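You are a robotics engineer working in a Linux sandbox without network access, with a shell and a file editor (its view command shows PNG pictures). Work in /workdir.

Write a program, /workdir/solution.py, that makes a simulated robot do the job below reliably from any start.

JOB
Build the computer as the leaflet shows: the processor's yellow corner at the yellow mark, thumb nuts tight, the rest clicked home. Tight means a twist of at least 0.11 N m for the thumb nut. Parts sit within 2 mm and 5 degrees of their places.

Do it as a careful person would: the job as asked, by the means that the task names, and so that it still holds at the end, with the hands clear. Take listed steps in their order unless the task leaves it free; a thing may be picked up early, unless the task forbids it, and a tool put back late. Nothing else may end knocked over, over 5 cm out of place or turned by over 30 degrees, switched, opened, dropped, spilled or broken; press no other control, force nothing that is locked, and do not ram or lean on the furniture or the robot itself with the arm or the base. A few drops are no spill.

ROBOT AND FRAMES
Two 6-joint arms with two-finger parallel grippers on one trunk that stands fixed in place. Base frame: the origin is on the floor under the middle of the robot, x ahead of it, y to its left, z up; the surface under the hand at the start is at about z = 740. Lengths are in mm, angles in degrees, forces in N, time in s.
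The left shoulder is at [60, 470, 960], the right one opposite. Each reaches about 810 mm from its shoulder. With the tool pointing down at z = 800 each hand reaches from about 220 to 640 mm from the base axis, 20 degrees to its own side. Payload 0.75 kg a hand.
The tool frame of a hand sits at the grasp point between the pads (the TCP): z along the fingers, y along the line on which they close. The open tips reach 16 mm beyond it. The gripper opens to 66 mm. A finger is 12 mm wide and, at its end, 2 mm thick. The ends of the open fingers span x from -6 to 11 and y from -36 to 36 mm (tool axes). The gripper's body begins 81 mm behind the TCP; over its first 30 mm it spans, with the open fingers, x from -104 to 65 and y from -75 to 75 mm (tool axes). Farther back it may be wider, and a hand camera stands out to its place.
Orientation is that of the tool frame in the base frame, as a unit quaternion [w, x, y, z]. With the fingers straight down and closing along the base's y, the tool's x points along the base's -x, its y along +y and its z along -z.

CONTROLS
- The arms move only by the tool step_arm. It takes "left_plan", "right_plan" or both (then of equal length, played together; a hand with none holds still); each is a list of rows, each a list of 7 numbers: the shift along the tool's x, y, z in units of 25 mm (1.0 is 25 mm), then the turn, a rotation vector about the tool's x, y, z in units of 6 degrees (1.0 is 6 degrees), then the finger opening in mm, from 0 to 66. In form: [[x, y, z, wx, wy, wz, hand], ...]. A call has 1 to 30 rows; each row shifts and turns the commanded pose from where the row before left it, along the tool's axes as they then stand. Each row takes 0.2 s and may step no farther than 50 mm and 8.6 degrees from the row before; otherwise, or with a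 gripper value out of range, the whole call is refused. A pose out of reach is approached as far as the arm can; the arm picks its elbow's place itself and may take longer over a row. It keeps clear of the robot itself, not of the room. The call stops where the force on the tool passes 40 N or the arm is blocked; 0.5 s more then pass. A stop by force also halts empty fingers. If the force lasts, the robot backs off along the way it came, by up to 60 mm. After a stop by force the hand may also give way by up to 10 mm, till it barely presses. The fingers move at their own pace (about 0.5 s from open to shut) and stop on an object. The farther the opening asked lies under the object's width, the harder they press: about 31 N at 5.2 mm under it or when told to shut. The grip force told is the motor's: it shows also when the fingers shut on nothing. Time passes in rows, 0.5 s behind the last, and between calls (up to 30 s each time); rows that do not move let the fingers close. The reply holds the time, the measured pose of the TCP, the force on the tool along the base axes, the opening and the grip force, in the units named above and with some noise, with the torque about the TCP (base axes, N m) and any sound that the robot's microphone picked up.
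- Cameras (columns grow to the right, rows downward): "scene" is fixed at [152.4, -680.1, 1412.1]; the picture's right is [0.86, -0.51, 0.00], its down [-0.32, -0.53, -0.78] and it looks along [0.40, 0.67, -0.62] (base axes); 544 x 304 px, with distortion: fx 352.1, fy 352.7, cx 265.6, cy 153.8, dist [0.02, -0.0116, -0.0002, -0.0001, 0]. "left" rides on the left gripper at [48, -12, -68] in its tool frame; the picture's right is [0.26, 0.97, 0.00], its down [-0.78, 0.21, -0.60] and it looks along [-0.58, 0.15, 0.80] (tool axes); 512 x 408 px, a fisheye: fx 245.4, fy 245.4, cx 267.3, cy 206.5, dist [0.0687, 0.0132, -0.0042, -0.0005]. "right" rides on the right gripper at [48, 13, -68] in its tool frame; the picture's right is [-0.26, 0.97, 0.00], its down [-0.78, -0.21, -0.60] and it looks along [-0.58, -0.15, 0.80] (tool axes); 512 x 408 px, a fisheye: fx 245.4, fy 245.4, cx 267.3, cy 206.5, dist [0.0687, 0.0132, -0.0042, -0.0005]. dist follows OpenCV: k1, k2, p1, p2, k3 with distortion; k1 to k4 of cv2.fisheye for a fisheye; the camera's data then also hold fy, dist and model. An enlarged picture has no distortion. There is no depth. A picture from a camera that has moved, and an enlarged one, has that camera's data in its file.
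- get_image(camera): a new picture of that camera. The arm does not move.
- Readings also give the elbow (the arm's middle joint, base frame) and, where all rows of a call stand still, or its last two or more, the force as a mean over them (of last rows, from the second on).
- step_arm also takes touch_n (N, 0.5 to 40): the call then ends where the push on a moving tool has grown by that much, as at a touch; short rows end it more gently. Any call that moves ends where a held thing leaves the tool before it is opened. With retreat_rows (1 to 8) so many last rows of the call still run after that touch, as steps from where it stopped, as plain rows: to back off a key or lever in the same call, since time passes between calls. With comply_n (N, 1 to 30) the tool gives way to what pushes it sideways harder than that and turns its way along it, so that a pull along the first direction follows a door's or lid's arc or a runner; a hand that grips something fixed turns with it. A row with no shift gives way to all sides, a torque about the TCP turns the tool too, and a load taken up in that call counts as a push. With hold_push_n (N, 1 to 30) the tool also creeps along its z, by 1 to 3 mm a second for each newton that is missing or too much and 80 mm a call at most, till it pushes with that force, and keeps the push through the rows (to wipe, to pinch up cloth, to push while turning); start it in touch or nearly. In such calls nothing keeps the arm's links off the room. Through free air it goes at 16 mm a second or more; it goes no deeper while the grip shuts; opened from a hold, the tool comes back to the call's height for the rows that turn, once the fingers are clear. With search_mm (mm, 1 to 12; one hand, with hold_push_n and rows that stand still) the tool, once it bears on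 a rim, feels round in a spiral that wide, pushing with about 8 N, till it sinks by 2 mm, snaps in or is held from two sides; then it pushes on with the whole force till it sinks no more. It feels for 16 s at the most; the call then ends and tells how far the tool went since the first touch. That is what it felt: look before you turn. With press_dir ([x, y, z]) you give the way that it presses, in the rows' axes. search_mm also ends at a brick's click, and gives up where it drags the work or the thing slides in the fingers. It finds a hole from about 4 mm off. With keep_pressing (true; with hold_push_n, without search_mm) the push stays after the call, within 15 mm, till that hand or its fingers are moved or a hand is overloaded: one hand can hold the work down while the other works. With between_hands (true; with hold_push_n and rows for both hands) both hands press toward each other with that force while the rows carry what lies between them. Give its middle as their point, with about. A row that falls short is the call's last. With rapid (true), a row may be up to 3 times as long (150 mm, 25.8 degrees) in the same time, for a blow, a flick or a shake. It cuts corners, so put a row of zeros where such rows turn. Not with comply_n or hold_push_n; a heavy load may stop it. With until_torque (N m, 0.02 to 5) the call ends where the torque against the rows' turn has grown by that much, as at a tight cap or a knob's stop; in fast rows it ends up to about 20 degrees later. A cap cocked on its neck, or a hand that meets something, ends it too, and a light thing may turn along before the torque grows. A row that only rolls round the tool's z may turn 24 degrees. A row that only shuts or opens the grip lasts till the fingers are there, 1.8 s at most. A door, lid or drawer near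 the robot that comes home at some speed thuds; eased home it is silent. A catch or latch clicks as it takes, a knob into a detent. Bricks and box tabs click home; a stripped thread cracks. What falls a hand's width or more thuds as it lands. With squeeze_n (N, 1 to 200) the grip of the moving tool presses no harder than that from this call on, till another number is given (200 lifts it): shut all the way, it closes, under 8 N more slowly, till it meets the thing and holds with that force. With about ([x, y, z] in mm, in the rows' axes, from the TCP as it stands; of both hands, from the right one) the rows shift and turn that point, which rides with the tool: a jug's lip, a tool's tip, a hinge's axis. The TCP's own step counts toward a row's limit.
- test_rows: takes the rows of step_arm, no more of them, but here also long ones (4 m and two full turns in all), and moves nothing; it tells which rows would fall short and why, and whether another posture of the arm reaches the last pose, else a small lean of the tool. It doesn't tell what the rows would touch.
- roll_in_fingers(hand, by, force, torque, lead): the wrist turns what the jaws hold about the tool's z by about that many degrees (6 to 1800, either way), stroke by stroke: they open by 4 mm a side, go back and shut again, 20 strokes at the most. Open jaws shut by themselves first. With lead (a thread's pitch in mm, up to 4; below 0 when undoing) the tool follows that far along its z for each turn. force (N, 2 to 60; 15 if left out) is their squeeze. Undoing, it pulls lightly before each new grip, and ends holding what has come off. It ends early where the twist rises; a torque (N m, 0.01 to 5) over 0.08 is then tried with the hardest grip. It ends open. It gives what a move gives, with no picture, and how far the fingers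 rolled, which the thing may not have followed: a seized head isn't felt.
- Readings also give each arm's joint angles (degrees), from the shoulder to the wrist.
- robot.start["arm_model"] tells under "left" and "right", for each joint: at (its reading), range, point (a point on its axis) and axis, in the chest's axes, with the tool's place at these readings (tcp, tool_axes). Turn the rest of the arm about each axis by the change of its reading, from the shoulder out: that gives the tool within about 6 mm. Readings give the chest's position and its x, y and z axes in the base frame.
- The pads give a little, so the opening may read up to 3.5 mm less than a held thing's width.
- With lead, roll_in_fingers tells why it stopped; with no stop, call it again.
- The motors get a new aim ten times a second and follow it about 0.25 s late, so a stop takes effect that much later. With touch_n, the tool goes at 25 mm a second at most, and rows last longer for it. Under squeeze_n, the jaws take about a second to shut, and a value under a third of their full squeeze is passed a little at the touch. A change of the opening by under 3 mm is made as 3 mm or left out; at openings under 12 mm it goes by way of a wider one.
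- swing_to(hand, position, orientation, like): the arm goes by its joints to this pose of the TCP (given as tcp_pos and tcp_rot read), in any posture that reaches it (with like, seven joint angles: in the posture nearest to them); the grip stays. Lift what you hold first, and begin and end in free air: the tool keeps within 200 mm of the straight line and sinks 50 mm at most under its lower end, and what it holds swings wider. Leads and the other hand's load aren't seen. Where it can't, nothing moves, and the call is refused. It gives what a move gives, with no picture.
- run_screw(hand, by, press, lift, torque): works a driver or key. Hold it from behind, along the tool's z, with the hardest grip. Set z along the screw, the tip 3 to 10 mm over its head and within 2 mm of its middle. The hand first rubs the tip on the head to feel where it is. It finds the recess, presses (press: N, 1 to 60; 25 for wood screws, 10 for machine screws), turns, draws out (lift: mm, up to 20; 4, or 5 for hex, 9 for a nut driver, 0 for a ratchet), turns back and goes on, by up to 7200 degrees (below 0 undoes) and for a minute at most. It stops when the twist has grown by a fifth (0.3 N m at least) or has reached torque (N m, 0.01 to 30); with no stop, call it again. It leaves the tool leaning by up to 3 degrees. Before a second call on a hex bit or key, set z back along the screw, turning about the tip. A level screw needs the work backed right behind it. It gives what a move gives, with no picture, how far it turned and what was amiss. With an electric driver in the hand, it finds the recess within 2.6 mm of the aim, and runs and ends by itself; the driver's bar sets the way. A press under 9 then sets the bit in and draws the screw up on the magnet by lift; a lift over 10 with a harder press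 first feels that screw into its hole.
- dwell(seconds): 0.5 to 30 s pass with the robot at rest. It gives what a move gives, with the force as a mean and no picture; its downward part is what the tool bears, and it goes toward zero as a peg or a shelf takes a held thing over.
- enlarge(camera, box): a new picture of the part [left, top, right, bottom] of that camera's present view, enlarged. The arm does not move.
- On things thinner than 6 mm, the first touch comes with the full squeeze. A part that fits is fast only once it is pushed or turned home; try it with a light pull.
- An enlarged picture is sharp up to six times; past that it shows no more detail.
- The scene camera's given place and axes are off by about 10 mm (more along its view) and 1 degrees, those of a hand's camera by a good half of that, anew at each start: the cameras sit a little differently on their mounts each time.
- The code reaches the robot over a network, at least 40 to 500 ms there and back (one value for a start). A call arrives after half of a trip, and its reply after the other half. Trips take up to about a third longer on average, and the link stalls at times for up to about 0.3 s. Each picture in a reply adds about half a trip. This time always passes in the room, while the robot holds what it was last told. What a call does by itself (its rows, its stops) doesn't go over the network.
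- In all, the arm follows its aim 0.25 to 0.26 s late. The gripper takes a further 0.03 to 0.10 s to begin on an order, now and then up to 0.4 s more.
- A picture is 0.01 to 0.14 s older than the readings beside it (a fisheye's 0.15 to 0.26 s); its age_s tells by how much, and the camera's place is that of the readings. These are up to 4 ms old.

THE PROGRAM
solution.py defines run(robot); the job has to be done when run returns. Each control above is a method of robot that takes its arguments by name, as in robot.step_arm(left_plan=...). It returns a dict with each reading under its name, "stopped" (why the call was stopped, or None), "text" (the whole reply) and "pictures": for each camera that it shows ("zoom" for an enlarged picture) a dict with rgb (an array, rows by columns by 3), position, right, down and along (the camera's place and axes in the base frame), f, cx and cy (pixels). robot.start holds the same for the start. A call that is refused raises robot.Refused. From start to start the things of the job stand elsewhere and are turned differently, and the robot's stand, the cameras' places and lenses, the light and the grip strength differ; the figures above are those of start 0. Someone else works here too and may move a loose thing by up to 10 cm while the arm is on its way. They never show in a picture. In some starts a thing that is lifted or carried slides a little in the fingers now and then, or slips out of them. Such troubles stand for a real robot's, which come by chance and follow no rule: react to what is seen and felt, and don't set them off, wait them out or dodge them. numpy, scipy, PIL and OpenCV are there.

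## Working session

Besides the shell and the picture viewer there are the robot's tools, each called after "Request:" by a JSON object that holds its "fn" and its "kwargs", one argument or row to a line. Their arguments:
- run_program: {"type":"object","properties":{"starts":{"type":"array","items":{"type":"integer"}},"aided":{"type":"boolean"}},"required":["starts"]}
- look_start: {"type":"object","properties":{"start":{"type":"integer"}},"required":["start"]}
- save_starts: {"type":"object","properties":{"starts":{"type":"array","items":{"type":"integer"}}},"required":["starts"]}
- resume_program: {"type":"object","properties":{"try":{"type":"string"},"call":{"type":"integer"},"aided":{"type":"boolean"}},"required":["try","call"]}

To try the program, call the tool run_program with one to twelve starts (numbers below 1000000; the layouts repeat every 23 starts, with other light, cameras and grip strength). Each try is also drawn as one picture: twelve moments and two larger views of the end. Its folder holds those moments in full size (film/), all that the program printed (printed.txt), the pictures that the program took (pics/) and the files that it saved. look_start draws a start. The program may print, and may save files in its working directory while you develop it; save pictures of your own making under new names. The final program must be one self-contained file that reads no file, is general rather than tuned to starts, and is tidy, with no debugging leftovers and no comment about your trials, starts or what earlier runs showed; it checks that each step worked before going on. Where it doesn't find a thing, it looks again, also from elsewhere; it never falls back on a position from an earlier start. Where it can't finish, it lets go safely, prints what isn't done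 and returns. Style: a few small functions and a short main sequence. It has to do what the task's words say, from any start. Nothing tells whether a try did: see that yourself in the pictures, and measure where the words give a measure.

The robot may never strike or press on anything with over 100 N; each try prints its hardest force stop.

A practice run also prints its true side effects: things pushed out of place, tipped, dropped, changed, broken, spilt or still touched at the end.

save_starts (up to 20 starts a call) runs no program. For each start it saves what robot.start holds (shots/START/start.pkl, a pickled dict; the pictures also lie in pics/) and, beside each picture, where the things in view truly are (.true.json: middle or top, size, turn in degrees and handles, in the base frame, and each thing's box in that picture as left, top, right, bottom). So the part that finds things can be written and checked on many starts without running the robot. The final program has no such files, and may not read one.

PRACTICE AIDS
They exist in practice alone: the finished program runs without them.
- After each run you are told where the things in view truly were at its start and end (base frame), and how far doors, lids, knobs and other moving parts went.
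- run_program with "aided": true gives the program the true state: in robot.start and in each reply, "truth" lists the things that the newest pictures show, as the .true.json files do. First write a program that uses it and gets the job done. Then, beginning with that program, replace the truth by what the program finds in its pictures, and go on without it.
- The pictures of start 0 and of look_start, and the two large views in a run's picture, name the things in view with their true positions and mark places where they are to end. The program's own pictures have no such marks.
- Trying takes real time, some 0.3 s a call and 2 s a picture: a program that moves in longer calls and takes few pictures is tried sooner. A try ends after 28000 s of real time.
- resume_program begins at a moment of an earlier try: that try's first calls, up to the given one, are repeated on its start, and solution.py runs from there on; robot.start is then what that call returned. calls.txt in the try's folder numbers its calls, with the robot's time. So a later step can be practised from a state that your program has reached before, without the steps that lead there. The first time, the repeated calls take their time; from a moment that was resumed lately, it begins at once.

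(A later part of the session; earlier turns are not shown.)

```bash
cd /workdir/dev; ls; wc -l src/*; cat src/a_geom.py src/b_vision.py
```

```text
ba.py
base0.py
build.py
dv.py
e1.py
e2.py
e3.py
e4.py
e5.py
ed.py
geom.py
h.py
he29.pkl
kin.py
kit.py
kit_p.py
kit_p2.py
kit_p3.py
kit_p4.py
lib.py
mont.py
poses29.pkl
poses29_a.pkl
src
src_bak1
src_bak2
t1.py
t10.py
t11.py
t12.py
t13.py
t14.py
t15.py
t16.py
t17.py
t18.py
t19.py
t2.py
t20.py
t21.py
t22.py
t23.py
t24.py
t25.py
t26.py
t27.py
t28.py
t29.py
t3.py
t30.py
t31.py
t32.py
t33.py
t34.py
t35.py
t36.py
t37.py
t38.py
t39.py
t4.py
t5.py
t6.py
t7.py
t8.py
t9.py
vision.py
vl.py
vw.py
x1.py
x2.py
x3.py
x4.py
x5.py
x6.py
x7.py
xc.py
  215 src/a_geom.py
  208 src/b_vision.py
  193 src/c_kit.py
   66 src/d_kin.py
  259 src/e_arm.py
  140 src/f_scene.py
  114 src/f_search.py
  154 src/g_plan.py
  226 src/h_skills.py
   48 src/i_screw.py
 1623 total
from itertools import product

import cv2
import numpy as np
from scipy.spatial import ConvexHull
from scipy.spatial.transform import Rotation


# ---------------------------------------------------------------- geometry

X, Y, Z = np.eye(3)


def unit(v):
    v = np.asarray(v, float)
    return v / np.maximum(np.linalg.norm(v, axis=-1, keepdims=True), 1e-9)


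def rot(v):
    """Rotation matrix of a rotation vector in degrees."""
    return Rotation.from_rotvec(np.radians(v)).as_matrix()


def rotvec(R):
    return np.degrees(Rotation.from_matrix(R[:3, :3]).as_rotvec())


def frame(p=(0, 0, 0), R=None):
    T = np.eye(4)
    T[:3, 3] = p
    if R is not None:
        T[:3, :3] = R
    return T


def inv(T):
    return frame(-T[:3, :3].T @ T[:3, 3], T[:3, :3].T)


def apply(T, points):
    return np.asarray(points, float) @ T[:3, :3].T + T[:3, 3]


def twist(d):
    """Pose from a shift (mm) and a rotation vector (degrees)."""
    return frame(d[:3], rot(d[3:]))


def untwist(T):
    return np.r_[T[:3, 3], rotvec(T)]


def turned(T, v, about):
    """T turned by the rotation vector v (world axes) about a world point."""
    return frame(about, rot(v)) @ frame(-np.asarray(about, float)) @ T


def shifted(T, v):
    return frame(v) @ T


def angle(a, b):
    return np.degrees(np.arccos(np.clip(unit(a) @ unit(b), -1, 1)))


def heading(v):
    return np.degrees(np.arctan2(v[1], v[0]))


def wrap(a):
    return (a + 180) % 360 - 180


# ---------------------------------------------------------------- solid models

class Solid:
    """A convex solid with a colour; `side` is the colour of its upright faces."""

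    def __init__(self, points, colour, side=None, weight=1.0):
        self.points = np.asarray(points, float)
        self.colour, self.weight = colour, weight
        self.side = colour if side is None else side
        hull = ConvexHull(self.points)
        self.planes, face = np.unique(hull.equations.round(4) + 0.0, axis=0, return_inverse=True)
        face = face.ravel()
        self.edges = [(*np.delete(tri, k), face[i], face[j])
                      for i, tri in enumerate(hull.simplices)
                      for k, j in enumerate(hull.neighbors[i]) if j > i and face[i] != face[j]]


def prism(outline, z0, z1, colour, **more):
    return Solid([(x, y, z) for x, y in outline for z in (z0, z1)], colour, **more)


def box(x0, x1, y0, y1, z0, z1, colour, **more):
    return prism([(x0, y0), (x1, y0), (x1, y1), (x0, y1)], z0, z1, colour, **more)


def block(x, y, dx, dy, z0, z1, colour, **more):
    return box(x - dx / 2, x + dx / 2, y - dy / 2, y + dy / 2, z0, z1, colour, **more)


def disc(x, y, r, z0, z1, colour, sides=16, turn=0, **more):
    a = np.radians(turn + np.arange(sides) * 360 / sides)
    r = r * (1.012 if sides == 16 else 1)
    return prism(np.c_[x + r * np.cos(a), y + r * np.sin(a)], z0, z1, colour, **more)


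class Shape:
    """Solids joined to one rigid model, with sample points along their edges."""

    def __init__(self, solids, spacing=1.0):
        self.solids = solids
        count = max(len(s.planes) for s in solids)
        self.planes = np.array([s.planes[np.arange(count) % len(s.planes)] for s in solids], np.float32)
        self.low = np.array([s.points.min(0) for s in solids])
        self.high = np.array([s.points.max(0) for s in solids])
        self.centres = (self.low + self.high) / 2
        self.radii = np.linalg.norm(self.high - self.low, axis=1) / 2
        self.colours = np.array([[s.side, s.colour] for s in solids], float)
        rows = []
        for k, s in enumerate(solids):
            for a, b, f, g in s.edges if s.weight else ():
                a, b = s.points[a], s.points[b]
                length = np.linalg.norm(b - a)
                if length > 0.4:
                    n = max(1, int(length / max(spacing, length / 150)))
                    rest = np.r_[(b - a) / length, s.planes[f, :3], s.planes[g, :3], length / n, s.weight, k]
                    rows.append(np.c_[a + np.outer((np.arange(n) + 0.5) / n, b - a), np.tile(rest, (n, 1))])
        self.samples = np.vstack(rows) if rows else np.zeros((0, 15))
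        self.middle = (self.low.min(0) + self.high.max(0)) / 2
        self.radius = np.linalg.norm(self.high.max(0) - self.middle)

    def cast(self, origin, rays):
        """Depth, solid and face normal of the first hit of each ray that hits."""
        to = self.centres - origin
        ray, solid = np.nonzero((rays @ to.T) > np.sqrt(np.maximum((to ** 2).sum(1) - self.radii ** 2, 0))
                                - 1e9 * ((to ** 2).sum(1) < self.radii ** 2))
        step = 1 / np.where(np.abs(rays) < 1e-9, 1e-9, rays)[ray]
        t0, t1 = (self.low[solid] - origin) * step, (self.high[solid] - origin) * step
        near = np.minimum(t0, t1).max(1) <= np.maximum(t0, t1).min(1)
        ray, solid = ray[near], solid[near]
        height = (self.planes[..., :3] @ origin + self.planes[..., 3])[solid]
        slope = np.einsum('nfk,nk->nf', self.planes[solid, :, :3], rays[ray].astype(np.float32))
        t = -height / np.where(np.abs(slope) < 1e-9, 1e-9, slope)
        entry = np.where(slope <= -1e-9, t, -np.inf)
        depth, face = entry.max(1, initial=-np.inf), entry.argmax(1) if len(ray) else ray
        hit = (depth <= np.where(slope > -1e-9, t, np.inf).min(1, initial=np.inf)) & (depth > 0)
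        order = np.flatnonzero(hit)[np.argsort(-depth[hit])]
        return ray[order], depth[order], solid[order], self.planes[solid[order], face[order], :3]

    def skin(self, spacing):
        """Points spread over the surface, corners included."""
        points = []
        for s in self.solids:
            for corners in s.points[ConvexHull(s.points).simplices]:
                n = int(np.linalg.norm(corners - corners[[1, 2, 0]], axis=1).max() / spacing * 1.5) + 1
                points += [np.array([i, j, n - i - j]) @ corners / n for i in range(n + 1) for j in range(n + 1 - i)]
        points = np.array(points)
        points = points[np.unique((points / spacing).round(), axis=0, return_index=True)[1]]
        return np.vstack([points] + [s.points for s in self.solids if len(s.points) <= 8])

    def dots(self, count):
        """The shape's colours, and random points of its surface with their normals and the numbers of their colours."""
        hulls = [ConvexHull(s.points) for s in self.solids]
        corners = np.vstack([hull.points[hull.simplices] for hull in hulls])
        normals = np.vstack([hull.equations[:, :3] for hull in hulls])
        solid = np.concatenate([[k] * len(hull.simplices) for k, hull in enumerate(hulls)])
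        area = np.linalg.norm(np.cross(corners[:, 1] - corners[:, 0], corners[:, 2] - corners[:, 0]), axis=1)
        rng = np.random.default_rng(0)
        face = np.searchsorted(np.cumsum(area), (np.arange(2 * count) + 0.5) * area.sum() / (2 * count))
        points = np.einsum('nk,nkj->nj', rng.dirichlet([1, 1, 1], len(face)), corners[face])
        bare = np.flatnonzero(np.min([self.distance(points + d * normals[face]) for d in (0.06, 2.2)], 0) > 0.03)
        bare = bare[np.unique(np.linspace(0, len(bare) - 1, count).astype(int))]
        face = face[bare]
        palette, number = np.unique(self.colours[solid[face], (normals[face, 2] > 0.7).astype(int)], axis=0, return_inverse=True)
        return 0.85 * palette, points[bare], normals[face], number.ravel()

    def distance(self, points, within=30):
        """Roughly how far each point lies outside the shape."""
        found = np.full(len(points), float(within))
        close = np.flatnonzero(((points > self.low.min(0) - within) & (points < self.high.max(0) + within)).all(1))
        outside = np.maximum(np.maximum(self.low - points[close, None], points[close, None] - self.high), 0)
        boxed = np.linalg.norm(outside, axis=2)
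        point, solid = np.nonzero(boxed < within)
        planes = self.planes[solid]
        faced = (np.einsum('nfk,nk->nf', planes[..., :3], points[close[point]]) + planes[..., 3]).max(1, initial=-99)
        np.minimum.at(found, close[point], np.where(faced > 0, np.maximum(faced, boxed[point, solid]), faced))
        return found


class Body:
    """A shape at a pose in the world."""

    def __init__(self, shape, pose):
        self.shape, self.pose = shape, pose

    def distance(self, points):
        return self.shape.distance(apply(inv(self.pose), points))


def cast(bodies, origin, rays):
    """Depth, body index, normal and shaded colour of what each ray meets first."""
    n = len(rays)
    depth, index, normal, colour = np.full(n, np.inf), np.full(n, -1), np.zeros((n, 3)), np.full((n, 3), np.nan)
    for k, body in enumerate(bodies):
        back = inv(body.pose)
        ray, t, solid, face = body.shape.cast(apply(back, origin), rays @ back[:3, :3].T)
        first = t < depth[ray]
        ray, solid, face = ray[first], solid[first], face[first]
        depth[ray], index[ray], normal[ray] = t[first], k, face @ body.pose[:3, :3].T
        colour[ray] = body.shape.colours[solid, (face[:, 2] > 0.7).astype(int)]
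    return depth, index, normal, colour * (0.65 + 0.35 * np.clip(normal[:, 2:], -0.5, 1))


# ---------------------------------------------------------------- pictures and model fitting

def tone(rgb):
    """Colours on a scale on which shade and colour cast are mere offsets."""
    return np.log(np.asarray(rgb, np.float32) + 18)


class Shot:
    """A picture and the pose of the camera that took it."""

    def __init__(self, picture, pose, hands=()):
        self.rgb, self.pose, self.hands = picture['rgb'], pose, list(hands)
        self.size = np.array(self.rgb.shape[1::-1])
        self.f = np.array([picture['f'], picture.get('fy', picture['f'])])
        self.c = np.array([picture['cx'], picture['cy']]) - 0.5
        self.model = picture.get('model')
        self.k = picture.get('dist')
        self.slopes = {}

    def bend(self, a):
        """Distorted radius in focal lengths at an angle from the axis."""
        if self.model == 'fisheye':
            return a * (1 + sum(k * a ** (2 * i + 2) for i, k in enumerate(self.k)))
        r = np.tan(np.minimum(a, 1.4))
        return r * (1 + self.k[0] * r ** 2 + self.k[1] * np.minimum(r, 1.2) ** 4) if self.model else r

    def project(self, points):
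        q = apply(inv(self.pose), points)
        r = np.maximum(np.hypot(q[..., 0], q[..., 1]), 1e-9)
        a = np.minimum(np.arctan2(r, q[..., 2]), 1.6)
        return q[..., :2] * (self.bend(a) / r)[..., None] * self.f + self.c

    def rays(self, pixels):
        q = (pixels - self.c) / self.f
        r = np.maximum(np.linalg.norm(q, axis=-1), 1e-9)
        table = np.linspace(0, 1.4, 1500)
        a = np.interp(r, self.bend(table), table)
        return np.concatenate([q * (np.sin(a) / r)[..., None], np.cos(a)[..., None]], -1) @ self.pose[:3, :3].T

    def inside(self, pixels, margin=4):
        ok = ((pixels > margin) & (pixels < self.size - 1 - margin)).all(-1)
        if self.model == 'fisheye':
            ok &= np.linalg.norm(pixels - self.c, axis=-1) < 1.1 * self.f[0] - margin
        return ok

    def slope(self, blur):
        """Colour gradients along x and y, scaled to the height of a step."""
        if blur not in self.slopes:
            smooth = cv2.GaussianBlur(tone(self.rgb), (0, 0), blur)
            gain = 2.5 * np.hypot(blur, 1) / 8
            self.slopes[blur] = np.dstack([cv2.Sobel(smooth, -1, 1, 0, scale=gain),
                                           cv2.Sobel(smooth, -1, 0, 1, scale=gain)])
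        return self.slopes[blur]


def lookup(image, pixels):
    flat = pixels.reshape(len(pixels), -1, 2).astype(np.float32)
    parts = [cv2.remap(image[..., i:i + 3], flat, None, cv2.INTER_LINEAR) for i in range(0, image.shape[2], 3)]
    return np.concatenate(parts, -1).reshape(*pixels.shape[:-1], -1)


class Edges:
    """The edges of some bodies that a shot should show, with the colour step across each."""

    def __init__(self, shot, bodies, others, gap=5.0):
        self.shot = shot
        eye = shot.pose[:3, 3]
        found = [self.facing(body, gap) for body in bodies]
        points, tangents, weight = (np.concatenate(part) for part in zip(*found))
        pixels = shot.project(points)
        along = unit(shot.project(points + 0.1 * tangents) - pixels)
        across = along[:, ::-1] * [-1, 1]
        n, distance = len(points), np.linalg.norm(points - eye, axis=1)
        sides = [shot.rays(pixels + side * across) for side in (1.2, -1.2)]
        depth, index, normal, colour = cast(bodies + others, eye, np.vstack([unit(points - eye), *sides]))
        ok = (depth[:n] > distance - 0.4) & (np.minimum(depth[n:2 * n], depth[2 * n:]) > distance * 0.96 - 2)
        tones = tone(np.nan_to_num(colour[n:], nan=120))
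        step = tones[:n] - tones[n:]
        size = np.linalg.norm(step, axis=1)
        known = (index[n:2 * n] >= 0) & (index[2 * n:] >= 0)
        crease = (normal[n:2 * n] * normal[2 * n:]).sum(1) < 0.8
        signed = size > np.where(known, 0.4, 1.2)
        ok &= signed | ((crease | (size > 0.15)) & (np.maximum(tones[:n], tones[n:]).max(1) > 4.0))
        self.points, self.pixels, self.across = points[ok], pixels[ok], across[ok]
        self.step, self.signed = unit(step)[ok].astype(np.float32), signed[ok]
        self.weight = (weight * np.where(signed, np.minimum(size, 1), 0.3))[ok]

    def facing(self, body, gap):
        """Samples of one body that face the camera, thinned to a gap in pixels."""
        shot, rows = self.shot, body.shape.samples
        view = apply(inv(body.pose), shot.pose[:3, 3]) - rows[:, :3]
        front = [(view * rows[:, k:k + 3]).sum(1) > 0 for k in (6, 9)]
        sharp = (rows[:, 6:9] * rows[:, 9:12]).sum(1) < 0.8
        rows = rows[(front[0] != front[1]) | (front[0] & sharp)]
        points, tangents = apply(body.pose, rows[:, :3]), rows[:, 3:6] @ body.pose[:3, :3].T
        pixels = shot.project(points)
        length = np.linalg.norm(shot.project(points + tangents * rows[:, 12:13]) - pixels, axis=1)
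        total = np.cumsum(np.minimum(length, gap) * shot.inside(pixels)) // gap
        keep = np.diff(total, prepend=0) > 0
        return points[keep], tangents[keep], rows[keep, 13]

    def motion(self, base):
        """Pixel motion of the samples per unit of each of the six pose changes in the base frame."""
        local = apply(inv(base), self.points)
        moves = [self.shot.project(apply(base @ twist(0.05 * d), local)) for d in np.eye(6)]
        return (np.stack(moves, -1) - self.pixels[..., None]) / 0.05

    def response(self, pixels, blur, some=slice(None)):
        """How well the picture at these pixels (samples by trials) looks like each edge, from 0 to 1."""
        g = lookup(self.shot.slope(blur), pixels)
        across, step = self.across[some, None].astype(np.float32), self.step[some, None]
        normal = g[..., :3] * across[..., :1] + g[..., 3:] * across[..., 1:]
        skew = np.linalg.norm(g[..., :3] * across[..., 1:] - g[..., 3:] * across[..., :1], axis=-1)
        size = np.linalg.norm(normal, axis=-1)
        match = (normal * step).sum(-1)
        match = np.where(self.signed[some, None], match - 0.4 * np.sqrt(np.maximum(size ** 2 - match ** 2, 0)), size)
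        match = np.maximum(match - 0.7 * skew, 0)
        return match / (match + 0.25)

    def measure(self, reach, blur):
        """Offset to the best edge nearby along each sample's normal, and its strength."""
        offsets = np.arange(-reach, reach + 0.1, 0.5)
        score = self.response(self.pixels[:, None] + offsets[:, None] * self.across[:, None], blur)
        peak = (score[:, 1:-1] >= score[:, :-2]) & (score[:, 1:-1] > score[:, 2:])
        best = (score[:, 1:-1] * peak * np.exp(-0.7 * (offsets[1:-1] / reach) ** 2)).argmax(1)
        rows = np.arange(len(best))
        a, b, c = (score[rows, best + k] for k in range(3))
        exact = offsets[best + 1] + 0.25 * np.clip((c - a) / np.maximum(2 * b - a - c, 1e-6), -1, 1)
        return exact, b * peak[rows, best] * (b > 0.15)


class Fit:
    """The rigid move that lays some bodies onto their edges in the shots.

    `spread` gives the expected error (mm and degrees) along and about the axes of `base`:
    six numbers, or the square root of a covariance matrix.
    """

    def __init__(self, shots, bodies, others, base, spread, search=True):
        self.shots, self.bodies, self.others = shots, bodies, others
        self.base, self.spread = base, np.diag(spread) if np.ndim(spread) == 1 else spread
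        self.change, self.score, self.count = np.zeros(6), 0.0, 0
        self.doubt = self.spread @ self.spread.T
        if search:
            self.search()
        for reach, blur in ((5, 1.3), (3, 0.9)):
            self.refine(reach, blur)

    @property
    def move(self):
        return self.base @ twist(self.change) @ inv(self.base)

    @property
    def good(self):
        return self.score > 0.4 and self.count > 12

    def edges(self, gap):
        bodies = [Body(b.shape, self.move @ b.pose) for b in self.bodies]
        found = [Edges(shot, bodies, self.others, gap) for shot in self.shots]
        return [e for e in found if len(e.points) > 3]

    def search(self, trials=500):
        """Annealed random search through the expected error, from blurred to sharp."""
        rng = np.random.default_rng(0)
        sets = []
        for e in self.edges(5):
            some = rng.permutation(len(e.points))[:400 // len(self.shots)]
            sets.append((e, some, e.motion(self.base)[some] @ self.spread))
        if not sets:
            return
        motion = np.concatenate([m for _, _, m in sets])
        metric = np.einsum('nij,nik->jk', motion, motion) / len(motion)
        wide = np.sqrt(np.trace(metric))
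        pool, blurs = np.zeros((1, 6)), [b for b in (9, 6, 6, 4, 4, 2.5, 2.5, 1.3) if b < max(0.5 * wide, 3)]
        for k, blur in enumerate(blurs):
            scatter = np.linalg.cholesky(np.linalg.inv(np.eye(6) + (k > 0) * metric / blur ** 2))
            count = trials * (1 if k else 4)
            pool = np.vstack([pool, pool[rng.integers(len(pool), size=count)] + rng.normal(size=(count, 6)) @ scatter.T])
            score = sum(e.weight[some] @ e.response(e.pixels[some, None] + np.einsum('nij,tj->nti', m, pool), blur, some)
                        for e, some, m in sets) / sum(e.weight[some].sum() for e, some, _ in sets)
            pool = pool[np.argsort(0.002 * (pool ** 2).sum(1) - score)[:24 if k < 3 else 8]]
        self.change = self.spread @ pool[0]

    def refine(self, reach, blur):
        """Robust least squares on the distances to the nearest matching edges."""
        found = self.edges(4)
        if not found:
            self.score, self.count = 0.0, 0
            return
        base = self.base @ twist(self.change)
        J = np.vstack([np.einsum('ni,nij->nj', e.across, e.motion(base)) for e in found])
        offset, strength = (np.concatenate(part) for part in zip(*(e.measure(reach, blur) for e in found)))
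        weight = np.concatenate([e.weight for e in found])
        prior, d = np.linalg.inv(self.spread @ self.spread.T), np.zeros(6)
        for scale in np.geomspace(0.6 * reach, 0.25 * reach, 6):
            w = weight * strength / (1 + ((offset - J @ d) / scale) ** 2) ** 2
            information = J.T @ (J * w[:, None]) + prior
            d = np.linalg.solve(information, J.T @ (w * offset) - prior @ self.change)
        self.change = untwist(twist(self.change) @ twist(d))
        good = (np.abs(offset - J @ d) < 1.3) & (strength > 0)
        self.score, self.count = (weight * good).sum() / weight.sum(), int(good.sum())
        self.doubt = np.linalg.inv(information)


def hue(rgb):
    """Colour without its brightness."""
    t = tone(rgb)
    return t - t.mean(-1, keepdims=True)
```

```bash
cd /workdir/dev; cat src/c_kit.py src/d_kin.py
```

```text
# ---------------------------------------------------------------- the kit
# The world frame is the kit's: its origin is the middle of the mat's top, its axes are the base's.

BLUE, WOOD, GREY, BLACK, GREEN = (77, 106, 139), (135, 108, 80), (112, 121, 129), (28, 30, 32), (64, 110, 88)
WHITE, GOLD, DARK, RED, TEAL = (215, 225, 228), (170, 160, 94), (75, 82, 86), (142, 33, 30), (50, 145, 152)
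YELLOW, COPPER, PURPLE, CREAM = (230, 209, 84), (140, 80, 38), (80, 45, 125), (226, 226, 212)
STEEL, LIME, SLATE, OLIVE = (200, 215, 215), (90, 186, 100), (50, 70, 95), (100, 110, 35)
ROSE, MAROON, MOSS = (165, 50, 58), (95, 20, 22), (55, 95, 78)
QUARTERS = ((1, 1), (-1, 1), (-1, -1), (1, -1))
BOARD_HOLES = ((-90, -90), (90, 90), (-50, -90), (-30, 90))


def rounded(x, y, dx, dy, r, z0, z1, colour, **more):
    a = np.radians([0, 30, 60, 90])
    return prism([(x + sx * (dx / 2 - r + r * c), y + sy * (dy / 2 - r + r * s))
                  for sx, sy in QUARTERS for c, s in zip(np.cos(a), np.sin(a))], z0, z1, colour, **more)


def guides(x, y, dx, dy, lx, ly, wall, z0, z1):
    """Four corner brackets round a seat."""
    walls = []
    for sx, sy in QUARTERS:
        px, py = x + sx * dx / 2, y + sy * dy / 2
        walls += [box(px, px + sx * wall, py - sy * ly, py + sy * wall, z0, z1, BLACK, weight=0.5),
                  box(px - sx * lx, px, py, py + sy * wall, z0, z1, BLACK, weight=0.5)]
    return walls


BENCH = Shape([
    box(-215, 400, -800, 800, -40, -8, WOOD, weight=0),
    block(0, 0, 355.5, 831.2, -8, 0, BLUE, side=WOOD, weight=0.5),
    *[box(-180, 180, s * 418.3, s * 432, -8, 12.7, WOOD, weight=0.2) for s in (1, -1)],
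    *[disc(-120, y, 2.2, 0, 7, SLATE, sides=6, weight=0) for y in (135, 83, 31, -21)],
    block(-115, 210, 20, 20, 0, 10, BLUE, weight=0), *[block(50, y, 170, 10, 0, 12, BLUE, weight=0) for y in (230, 350)],
    *[block(110, y, 78, 15, 0, 17, SLATE, weight=0) for y in (-300, -360)],
    *[block(90, y, 137, 7, 0, 7.9, SLATE, weight=0) for y in (-195, -240)]])
PLATE = Shape([
    rounded(45, 0, 220, 300, 7.7, 0, 9.6, GREY, side=DARK),
    *[disc(45 + x, 40 + y, 5.45, 9.6, 18, (225, 215, 140), sides=6, side=(95, 82, 45)) for x, y in BOARD_HOLES],
    *[disc(45 + x, 40 + y, 2.35, 18, 28.3, STEEL, weight=0.5) for x, y in BOARD_HOLES[:2]],
    *[disc(45 + x, 40 + y, 2.2, 18, 24, GREY, weight=0) for x, y in BOARD_HOLES[2:]],
    disc(-30, -110, 13.9, 9.6, 28, DARK, side=BLACK), disc(-30, -110, 9.5, 28, 28.1, (8, 8, 8)),
    *[block(95, y, 78.6, 15.6, 9.6, 32, BLACK) for y in (-92, -126)]])
LEAFLET = Shape([box(195, 400, -300, 300, -8, 300, WHITE, weight=0)])

BOARD = Shape([
    block(0, 0, 200, 200, 0, 2, GREEN),
    block(42, 12, 38.3, 38.3, 2, 3.8, GOLD), *guides(42, 12, 38.6, 38.6, 8.3, 8.3, 3, 2, 7),
    block(-16, 25, 22.4, 72.4, 2, 4, DARK), *guides(-16, 25, 22.6, 72.6, 3, 26.3, 3, 2, 7),
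    prism([(10.8, 31.4), (10.8, 43.3), (22.7, 43.3)], 2, 2.1, YELLOW),
    block(-84, -50, 27.7, 29.2, 2, 6.3, GREY),
    block(-88, 46.5, 8, 31.8, 2, 8.8, WHITE), block(-52, 16, 8, 92.8, 2, 8.8, WHITE),
    *[block(31, y, 134.8, 6.2, 2, 8.8, BLACK, weight=0.3) for y in (-65, -87)],
    box(-14.8, 75, 76.2, 100, 2, 29.2, STEEL, side=MOSS),
    *[disc(42, y, 4.5, 2, 13.8, WHITE, side=MOSS, weight=0.5) for y in (-40, 64)],
    *[disc(42, y, 2, 13.8, 25, STEEL, weight=0) for y in (-40, 64)],
    *[disc(88, 12 * k - 22, 3.1, 2, 9.6, WHITE, side=MOSS) for k in range(7)],
    *[disc(x, y, r, 2, z, colour) for x, y in BOARD_HOLES for r, z, colour in ((5.7, 2.1, WHITE), (2.85, 2.2, BLACK))]])
PROCESSOR = Shape([block(0, 0, 38, 38, 0, 1.3, GREEN), block(0, 0, 33.8, 33.8, 1.3, 4, (150, 161, 154)),
                   prism([(-16.5, 16.5), (-16.5, 3.5), (-3.5, 16.5)], 4, 4.1, YELLOW)])
COOLER = Shape([block(0, 0, 36, 36, 0, 9.4, COPPER, weight=0), block(0, 0, 52.2, 78.4, 9.4, 31.8, COPPER, weight=0.6),
                block(0, 0, 18, 119.8, 6.5, 8.5, STEEL), *[disc(0, y, 3.05, 8.5, 8.6, BLACK) for y in (52, -52)],
                *guides(0, 0, 51.3, 51.3, 9.6, 9.6, 1.6, 31.8, 36)])
FAN = Shape([rounded(0, 0, 50.1, 50.1, 3, 0, 15.2, CREAM, side=(157, 157, 140)), disc(0, 0, 22.9, 15.2, 15.3, (57, 57, 53))])
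SINK = Shape([block(0, 0, 22, 72, 0, 4.5, (38, 18, 78), side=PURPLE),
              *[block(x, 0, 2, 72, 4.5, 14, (125, 85, 165), side=(50, 28, 95), weight=1 if abs(x) > 8 else 0.4)
                for x in range(-10, 11, 4)]])
NUT = Shape([disc(0, 0, 5.3, 0, 29, RED, side=MAROON), disc(0, 0, 8.8, 29, 41.8, MAROON, side=MAROON),
             disc(0, 0, 8.1, 41.8, 43, RED, side=MAROON)])
MEMORY = Shape([block(0, 0, 132.2, 7.1, 6, 36, ROSE), box(-66.4, -35.5, -3.75, 3.75, 33.8, 36.2, WHITE),
                block(0, 0, 128, 1.6, 0, 6, OLIVE, weight=0.5)])
GRAPHICS = Shape([box(-8, 8, -83.9, 78.2, 5.6, 70.6, DARK, side=(60, 70, 80)), box(-9, 9, 78.2, 79.2, 5.6, 75, STEEL, weight=0.3),
                  block(0, 0, 1.6, 86, 0, 5.6, OLIVE, weight=0.5)])
SOUND = Shape([box(-5.9, 5.9, -59.4, 46.9, 6, 57, YELLOW), box(-9, 9, 46.9, 48.1, 6, 61, STEEL, weight=0.3),
               block(0, 0, 1.6, 25, 0, 6, OLIVE, weight=0.5)])
DRIVE = Shape([block(0, 0, 69.6, 6.9, 0, 100, TEAL)])
BUTTON = Shape([disc(0, 0, 9, 0, 17, SLATE, weight=0.3), disc(0, 0, 11.95, 17, 23.5, LIME, side=(60, 135, 70)),
                disc(0, 0, 8, 23.5, 25.5, LIME, weight=0)])

FINGER = [Solid([(x, y, 15) for x in (-2.2, 7.8) for y in (0, 1.4)]
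                + [(x, y, -39) for x in (-20.4, 19.3) for y in (4.8, 22.9)], BLACK),
          Solid([(x, y, z) for z, xs, ys in ((-39, (-20.4, 19.3), (4.8, 22.9)), (-52, (-25, 29), (6, 28)),
                                             (-81, (-22, 22), (8, 28))) for x in xs for y in ys], BLACK, weight=0)]
FINGERS = Shape(FINGER), Shape([Solid(s.points * [1, -1, 1], BLACK, weight=s.weight) for s in FINGER])
PALM = Shape([box(-22, 22, -75, 75, -108, -81, BLACK, weight=0), box(-30, 30, -32, 32, -215, -108, BLACK, weight=0),
              box(-104, -30, -23, 23, -140, -96, BLACK, weight=0)])


PINCH = np.array([2.8, 0, 10])


class Grasp:
    """A way to hold a part: the tool's pose in the part's frame, the width held, and how much to shun it."""

    def __init__(self, pose, width, cost=0.0):
        self.pose, self.width, self.cost, self.meant = pose, width, cost, pose

    def square(self):
        """Let the pads lie flat on the part, as they were meant to."""
        axis, pinch = self.meant[:3, 1], apply(self.pose, PINCH)
        pose = turned(self.pose, np.degrees(np.cross(self.pose[:3, 1], axis)), pinch)
        self.pose = shifted(pose, axis * (axis @ (apply(self.meant, PINCH) - pinch)))


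def pinches(point, axis, width, way=-Z, tilts=range(-65, 66, 5), cost=0.0):
    """Grasps that close along `axis` and reach as deep as `point` along `way`, tilted about that axis."""
    found = []
    for tilt in tilts:
        along = rot(np.multiply(axis, tilt)) @ way
        middle = point - 5 * way * (np.cos(np.radians(tilt)) + abs(np.sin(np.radians(tilt))))
        for across in (axis, -axis):
            R = np.array([np.cross(across, along), across, along]).T
            found.append(Grasp(frame(middle - R @ PINCH, R), width, cost + abs(tilt) / 60))
    return found


def slid(point, along, offsets, price, *how, cost=0.0, **more):
    """The same pinches at several offsets along a line, at a price for each mm."""
    return [g for d in offsets for g in pinches(np.array(point) + d * along, *how, cost=cost + price * abs(d), **more)]


def round_pinches(z, width, **more):
    return [g for turn in range(0, 180, 15) for g in pinches(z * Z, rot(Z * turn) @ Y, width, **more)]


class Kind:
    """A kind of part: its shape, where the kit keeps it, how it can be held, and the turns that leave it alike."""

    def __init__(self, name, shape, homes, grasps, turns=(0,), weight=0.3):
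        self.name, self.shape, self.homes, self.grasps, self.turns = name, shape, homes, grasps, turns
        self.weight, self.tools = weight, np.array([grasp.pose for grasp in grasps])
        self.costs = np.array([grasp.cost for grasp in grasps])
        self.top = shape.high[(shape.low[:, :2] <= 1.5).all(1) & (shape.high[:, :2] >= -1.5).all(1), 2].max()
        self.palette, *self.dots = shape.dots(300)
        self.hull = shape.skin(shape.radius / 3)
        self.skin = shape.skin(max(5, shape.radius / 8))


ANY_TURN = range(0, 360, 15)
KINDS = {kind.name: kind for kind in (
    Kind('plate', PLATE, [(0, 0, 0)], []),
    Kind('motherboard', BOARD, [(50, 290, 12)], slid((12, 88.1, 8), X, (0, -10), 0.02, Y, 23.8), weight=2.5),
    Kind('processor', PROCESSOR, [(-115, 210, 10)],
         [g for a, b in ((X, Y), (Y, X)) for g in slid((0, 0, 0.5), a, (0, -4, 4), 0.1, b, 38)]),
    Kind('cooler', COOLER, [(-115, 330, 0)], slid((0, 0, 18), Y, (0, -10, 10, -20, 20), 0.05, X, 52.2), (0, 180)),
    Kind('thumb nut', NUT, [(-120, y, 0) for y in (135, 83, 31, -21)], round_pinches(30.5, 17.5), ANY_TURN),
    Kind('fan', FAN, [(-120, -90, 0)],
         [g for a, b in ((X, Y), (Y, X)) for g in slid((0, 0, 5.5), a, (0, -7, 7), 0.05, b, 50)], (0, 90, 180, 270)),
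    Kind('heat sink', SINK, [(-135, -185, 0)], slid((0, 0, 6), Y, (0, -12, 12, -24, 24), 0.03, X, 22), (0, 180)),
    Kind('memory stick', MEMORY, [(90, -195, 2), (90, -240, 2)], [g for z in (19, 24) for g in slid((0, 0, z), X, range(-45, 46, 15), 0.04, Y, 7.1, cost=z / 30 - 0.6)]),
    Kind('sound card', SOUND, [(-85, -315, 2)], slid((0, -5, 36), Y, range(-30, 31, 15), 0.03, X, 11.8)),
    Kind('graphics card', GRAPHICS, [(-20, -315, 2)], slid((0, 0, 48), Y, range(-45, 46, 15), 0.03, X, 16)),
    Kind('power button', BUTTON, [(-140, -290, 0)], round_pinches(18, 24), ANY_TURN),
    Kind('drive', DRIVE, [(110, -300, 0), (110, -360, 0)], slid((0, 0, 78), X, (0, -15, 15), 0.03, Y, 6.9)))}


class Part(Body):
    """A part; `seen` tells that its place is roughly known, `sure` that it can serve as a landmark."""

    def __init__(self, kind, home):
        super().__init__(kind.shape, frame(home))
        self.kind, self.seen, self.sure, self.fitted = kind, True, True, kind.name == 'plate'

    @property
    def middle(self):
        return apply(self.pose, self.shape.middle)


class Seat:
    """A place on a host for a kind of part.

    Its guides begin `entry` mm higher, and hold the part from `inside` mm on; `force` is the most that clicks it home.
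    """

    def __init__(self, name, host, at, entry, inside, force=0):
        self.name, self.host, self.at, self.entry, self.inside, self.force = name, host, frame(at), entry, inside, force


STEPS = (
    Seat('motherboard', 'plate', (45, 40, 18), 11, 3.5),
    *[Seat('thumb nut', 'plate', (x, y, 24.7), 4.3, 1.5) for x, y in ((-45, -50), (135, 130))],
    Seat('processor', 'motherboard', (42, 12, 4), 3, 4),
    Seat('cooler', 'motherboard', (42, 12, 8), 10.5, 4),
    *[Seat('thumb nut', 'motherboard', (42, y, 21.2), 4.3, 1.5) for y in (-40, 64)],
    Seat('heat sink', 'motherboard', (-16, 25, 4), 3, 3.5, 26),
    Seat('fan', 'cooler', (0, 0, 32), 4, 3.5, 26),
    *[Seat('memory stick', 'motherboard', (31, y, 4), 5, 3.2, 26) for y in (-65, -87)],
    Seat('sound card', 'motherboard', (-88, 46.5, 4), 5, 3.2, 26),
    Seat('graphics card', 'motherboard', (-52, 16, 4), 5, 3.2, 26),
    Seat('power button', 'plate', (-30, -110, 12), 16, 10, 20),
    *[Seat('drive', 'plate', (95, y, 10), 22, 16, 26) for y in (-92, -126)])


# ---------------------------------------------------------------- arm kinematics

SHOULDER = {'left': np.array([60.0, 470, 960]), 'right': np.array([60.0, -470, 960])}
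SIGNS = {'left': np.array([-1, 1, 1, -1, 1, -1]), 'right': np.ones(6)}
AXES = (Z, Y, Y, Z, Y, Z)
LINKS = np.array([(0, 0, 0), (60, 0, 300), (0, 0, 300), (0, 0, 0), (0, 0, 0), (0, 0, 199.7)])
LOWEST, HIGHEST = np.array([-170, -100, 22, -165, -100, -170]), np.array([170, 69, 170, 165, 120, 170])


def chain(side, q):
    """The frame of each joint, and last that of the tool."""
    frames = [frame(SHOULDER[side])]
    for turn, axis, link in zip(q, AXES, LINKS):
        R = rot(axis * turn)
        frames.append(frames[-1] @ frame(R @ link, R))
    return frames


def forward(side, q):
    return chain(side, q)[-1]


def jacobian(side, q):
    """Shift (mm) and turn (degrees) of the tool per degree of each joint."""
    *joints, tool = chain(side, q)
    axes = np.array([T[:3, :3] @ axis for T, axis in zip(joints, AXES)])
    arms = tool[:3, 3] - np.array([T[:3, 3] for T in joints])
    return np.hstack([np.radians(np.cross(axes, arms)), axes]).T


def bent_down(side, T):
    """Joint angles with the wrist bent down for one or many tool poses; beyond reach, the elbow is under its range."""
    x, y, z = (T[..., :3, 3] - LINKS[5, 2] * T[..., :3, 2] - SHOULDER[side]).T
    upper, fore, crank = np.hypot(60, 300), 300, heading((300, 60))
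    bend = np.arccos(np.clip((x * x + y * y + z * z - upper ** 2 - fore ** 2) / (2 * upper * fore), -1, 0.99))
    lift = heading((z, np.hypot(x, y))) - heading((upper + fore * np.cos(bend), fore * np.sin(bend)))
    q = [heading((x, y)), lift - crank, np.degrees(bend) + crank]
    M = T[..., :3, :3].swapaxes(-1, -2) @ rot(np.multiply.outer(q[0], Z)) @ rot(np.multiply.outer(q[1] + q[2], Y))
    x, y, z = M[..., 2, :].T
    return np.stack([*q, heading((x, y)), heading((z, np.hypot(x, y))), heading((-M[..., 0, 2], M[..., 1, 2]))], -1)


def inverse(side, T, near=None):
    """Joint angles for a tool pose: with the wrist bent down, or else closest to `near`."""
    q = bent_down(side, T)
    if near is None:
        return q
    options = q, q * [1, 1, 1, 1, -1, 1] + [0, 0, 0, 180, 0, 180]
    return min((near + wrap(option - near) for option in options), key=lambda option: np.abs(option - near).sum())


def gap(A, B):
    """Shift and turn, along the base axes, that lead from pose B to pose A."""
    return np.r_[A[:3, 3] - B[:3, 3], rotvec(A[:3, :3] @ B[:3, :3].T)]


def between(A, B, share):
    d = gap(B, A) * share
    return frame(A[:3, 3] + d[:3], rot(d[3:]) @ A[:3, :3])


def aimed(azimuth, tilt, roll=0):
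    """Tool orientation whose fingers lean by `tilt` from straight down toward `azimuth`."""
    return rot(Z * azimuth) @ rot(Y * (180 - tilt)) @ rot(Z * roll)
```

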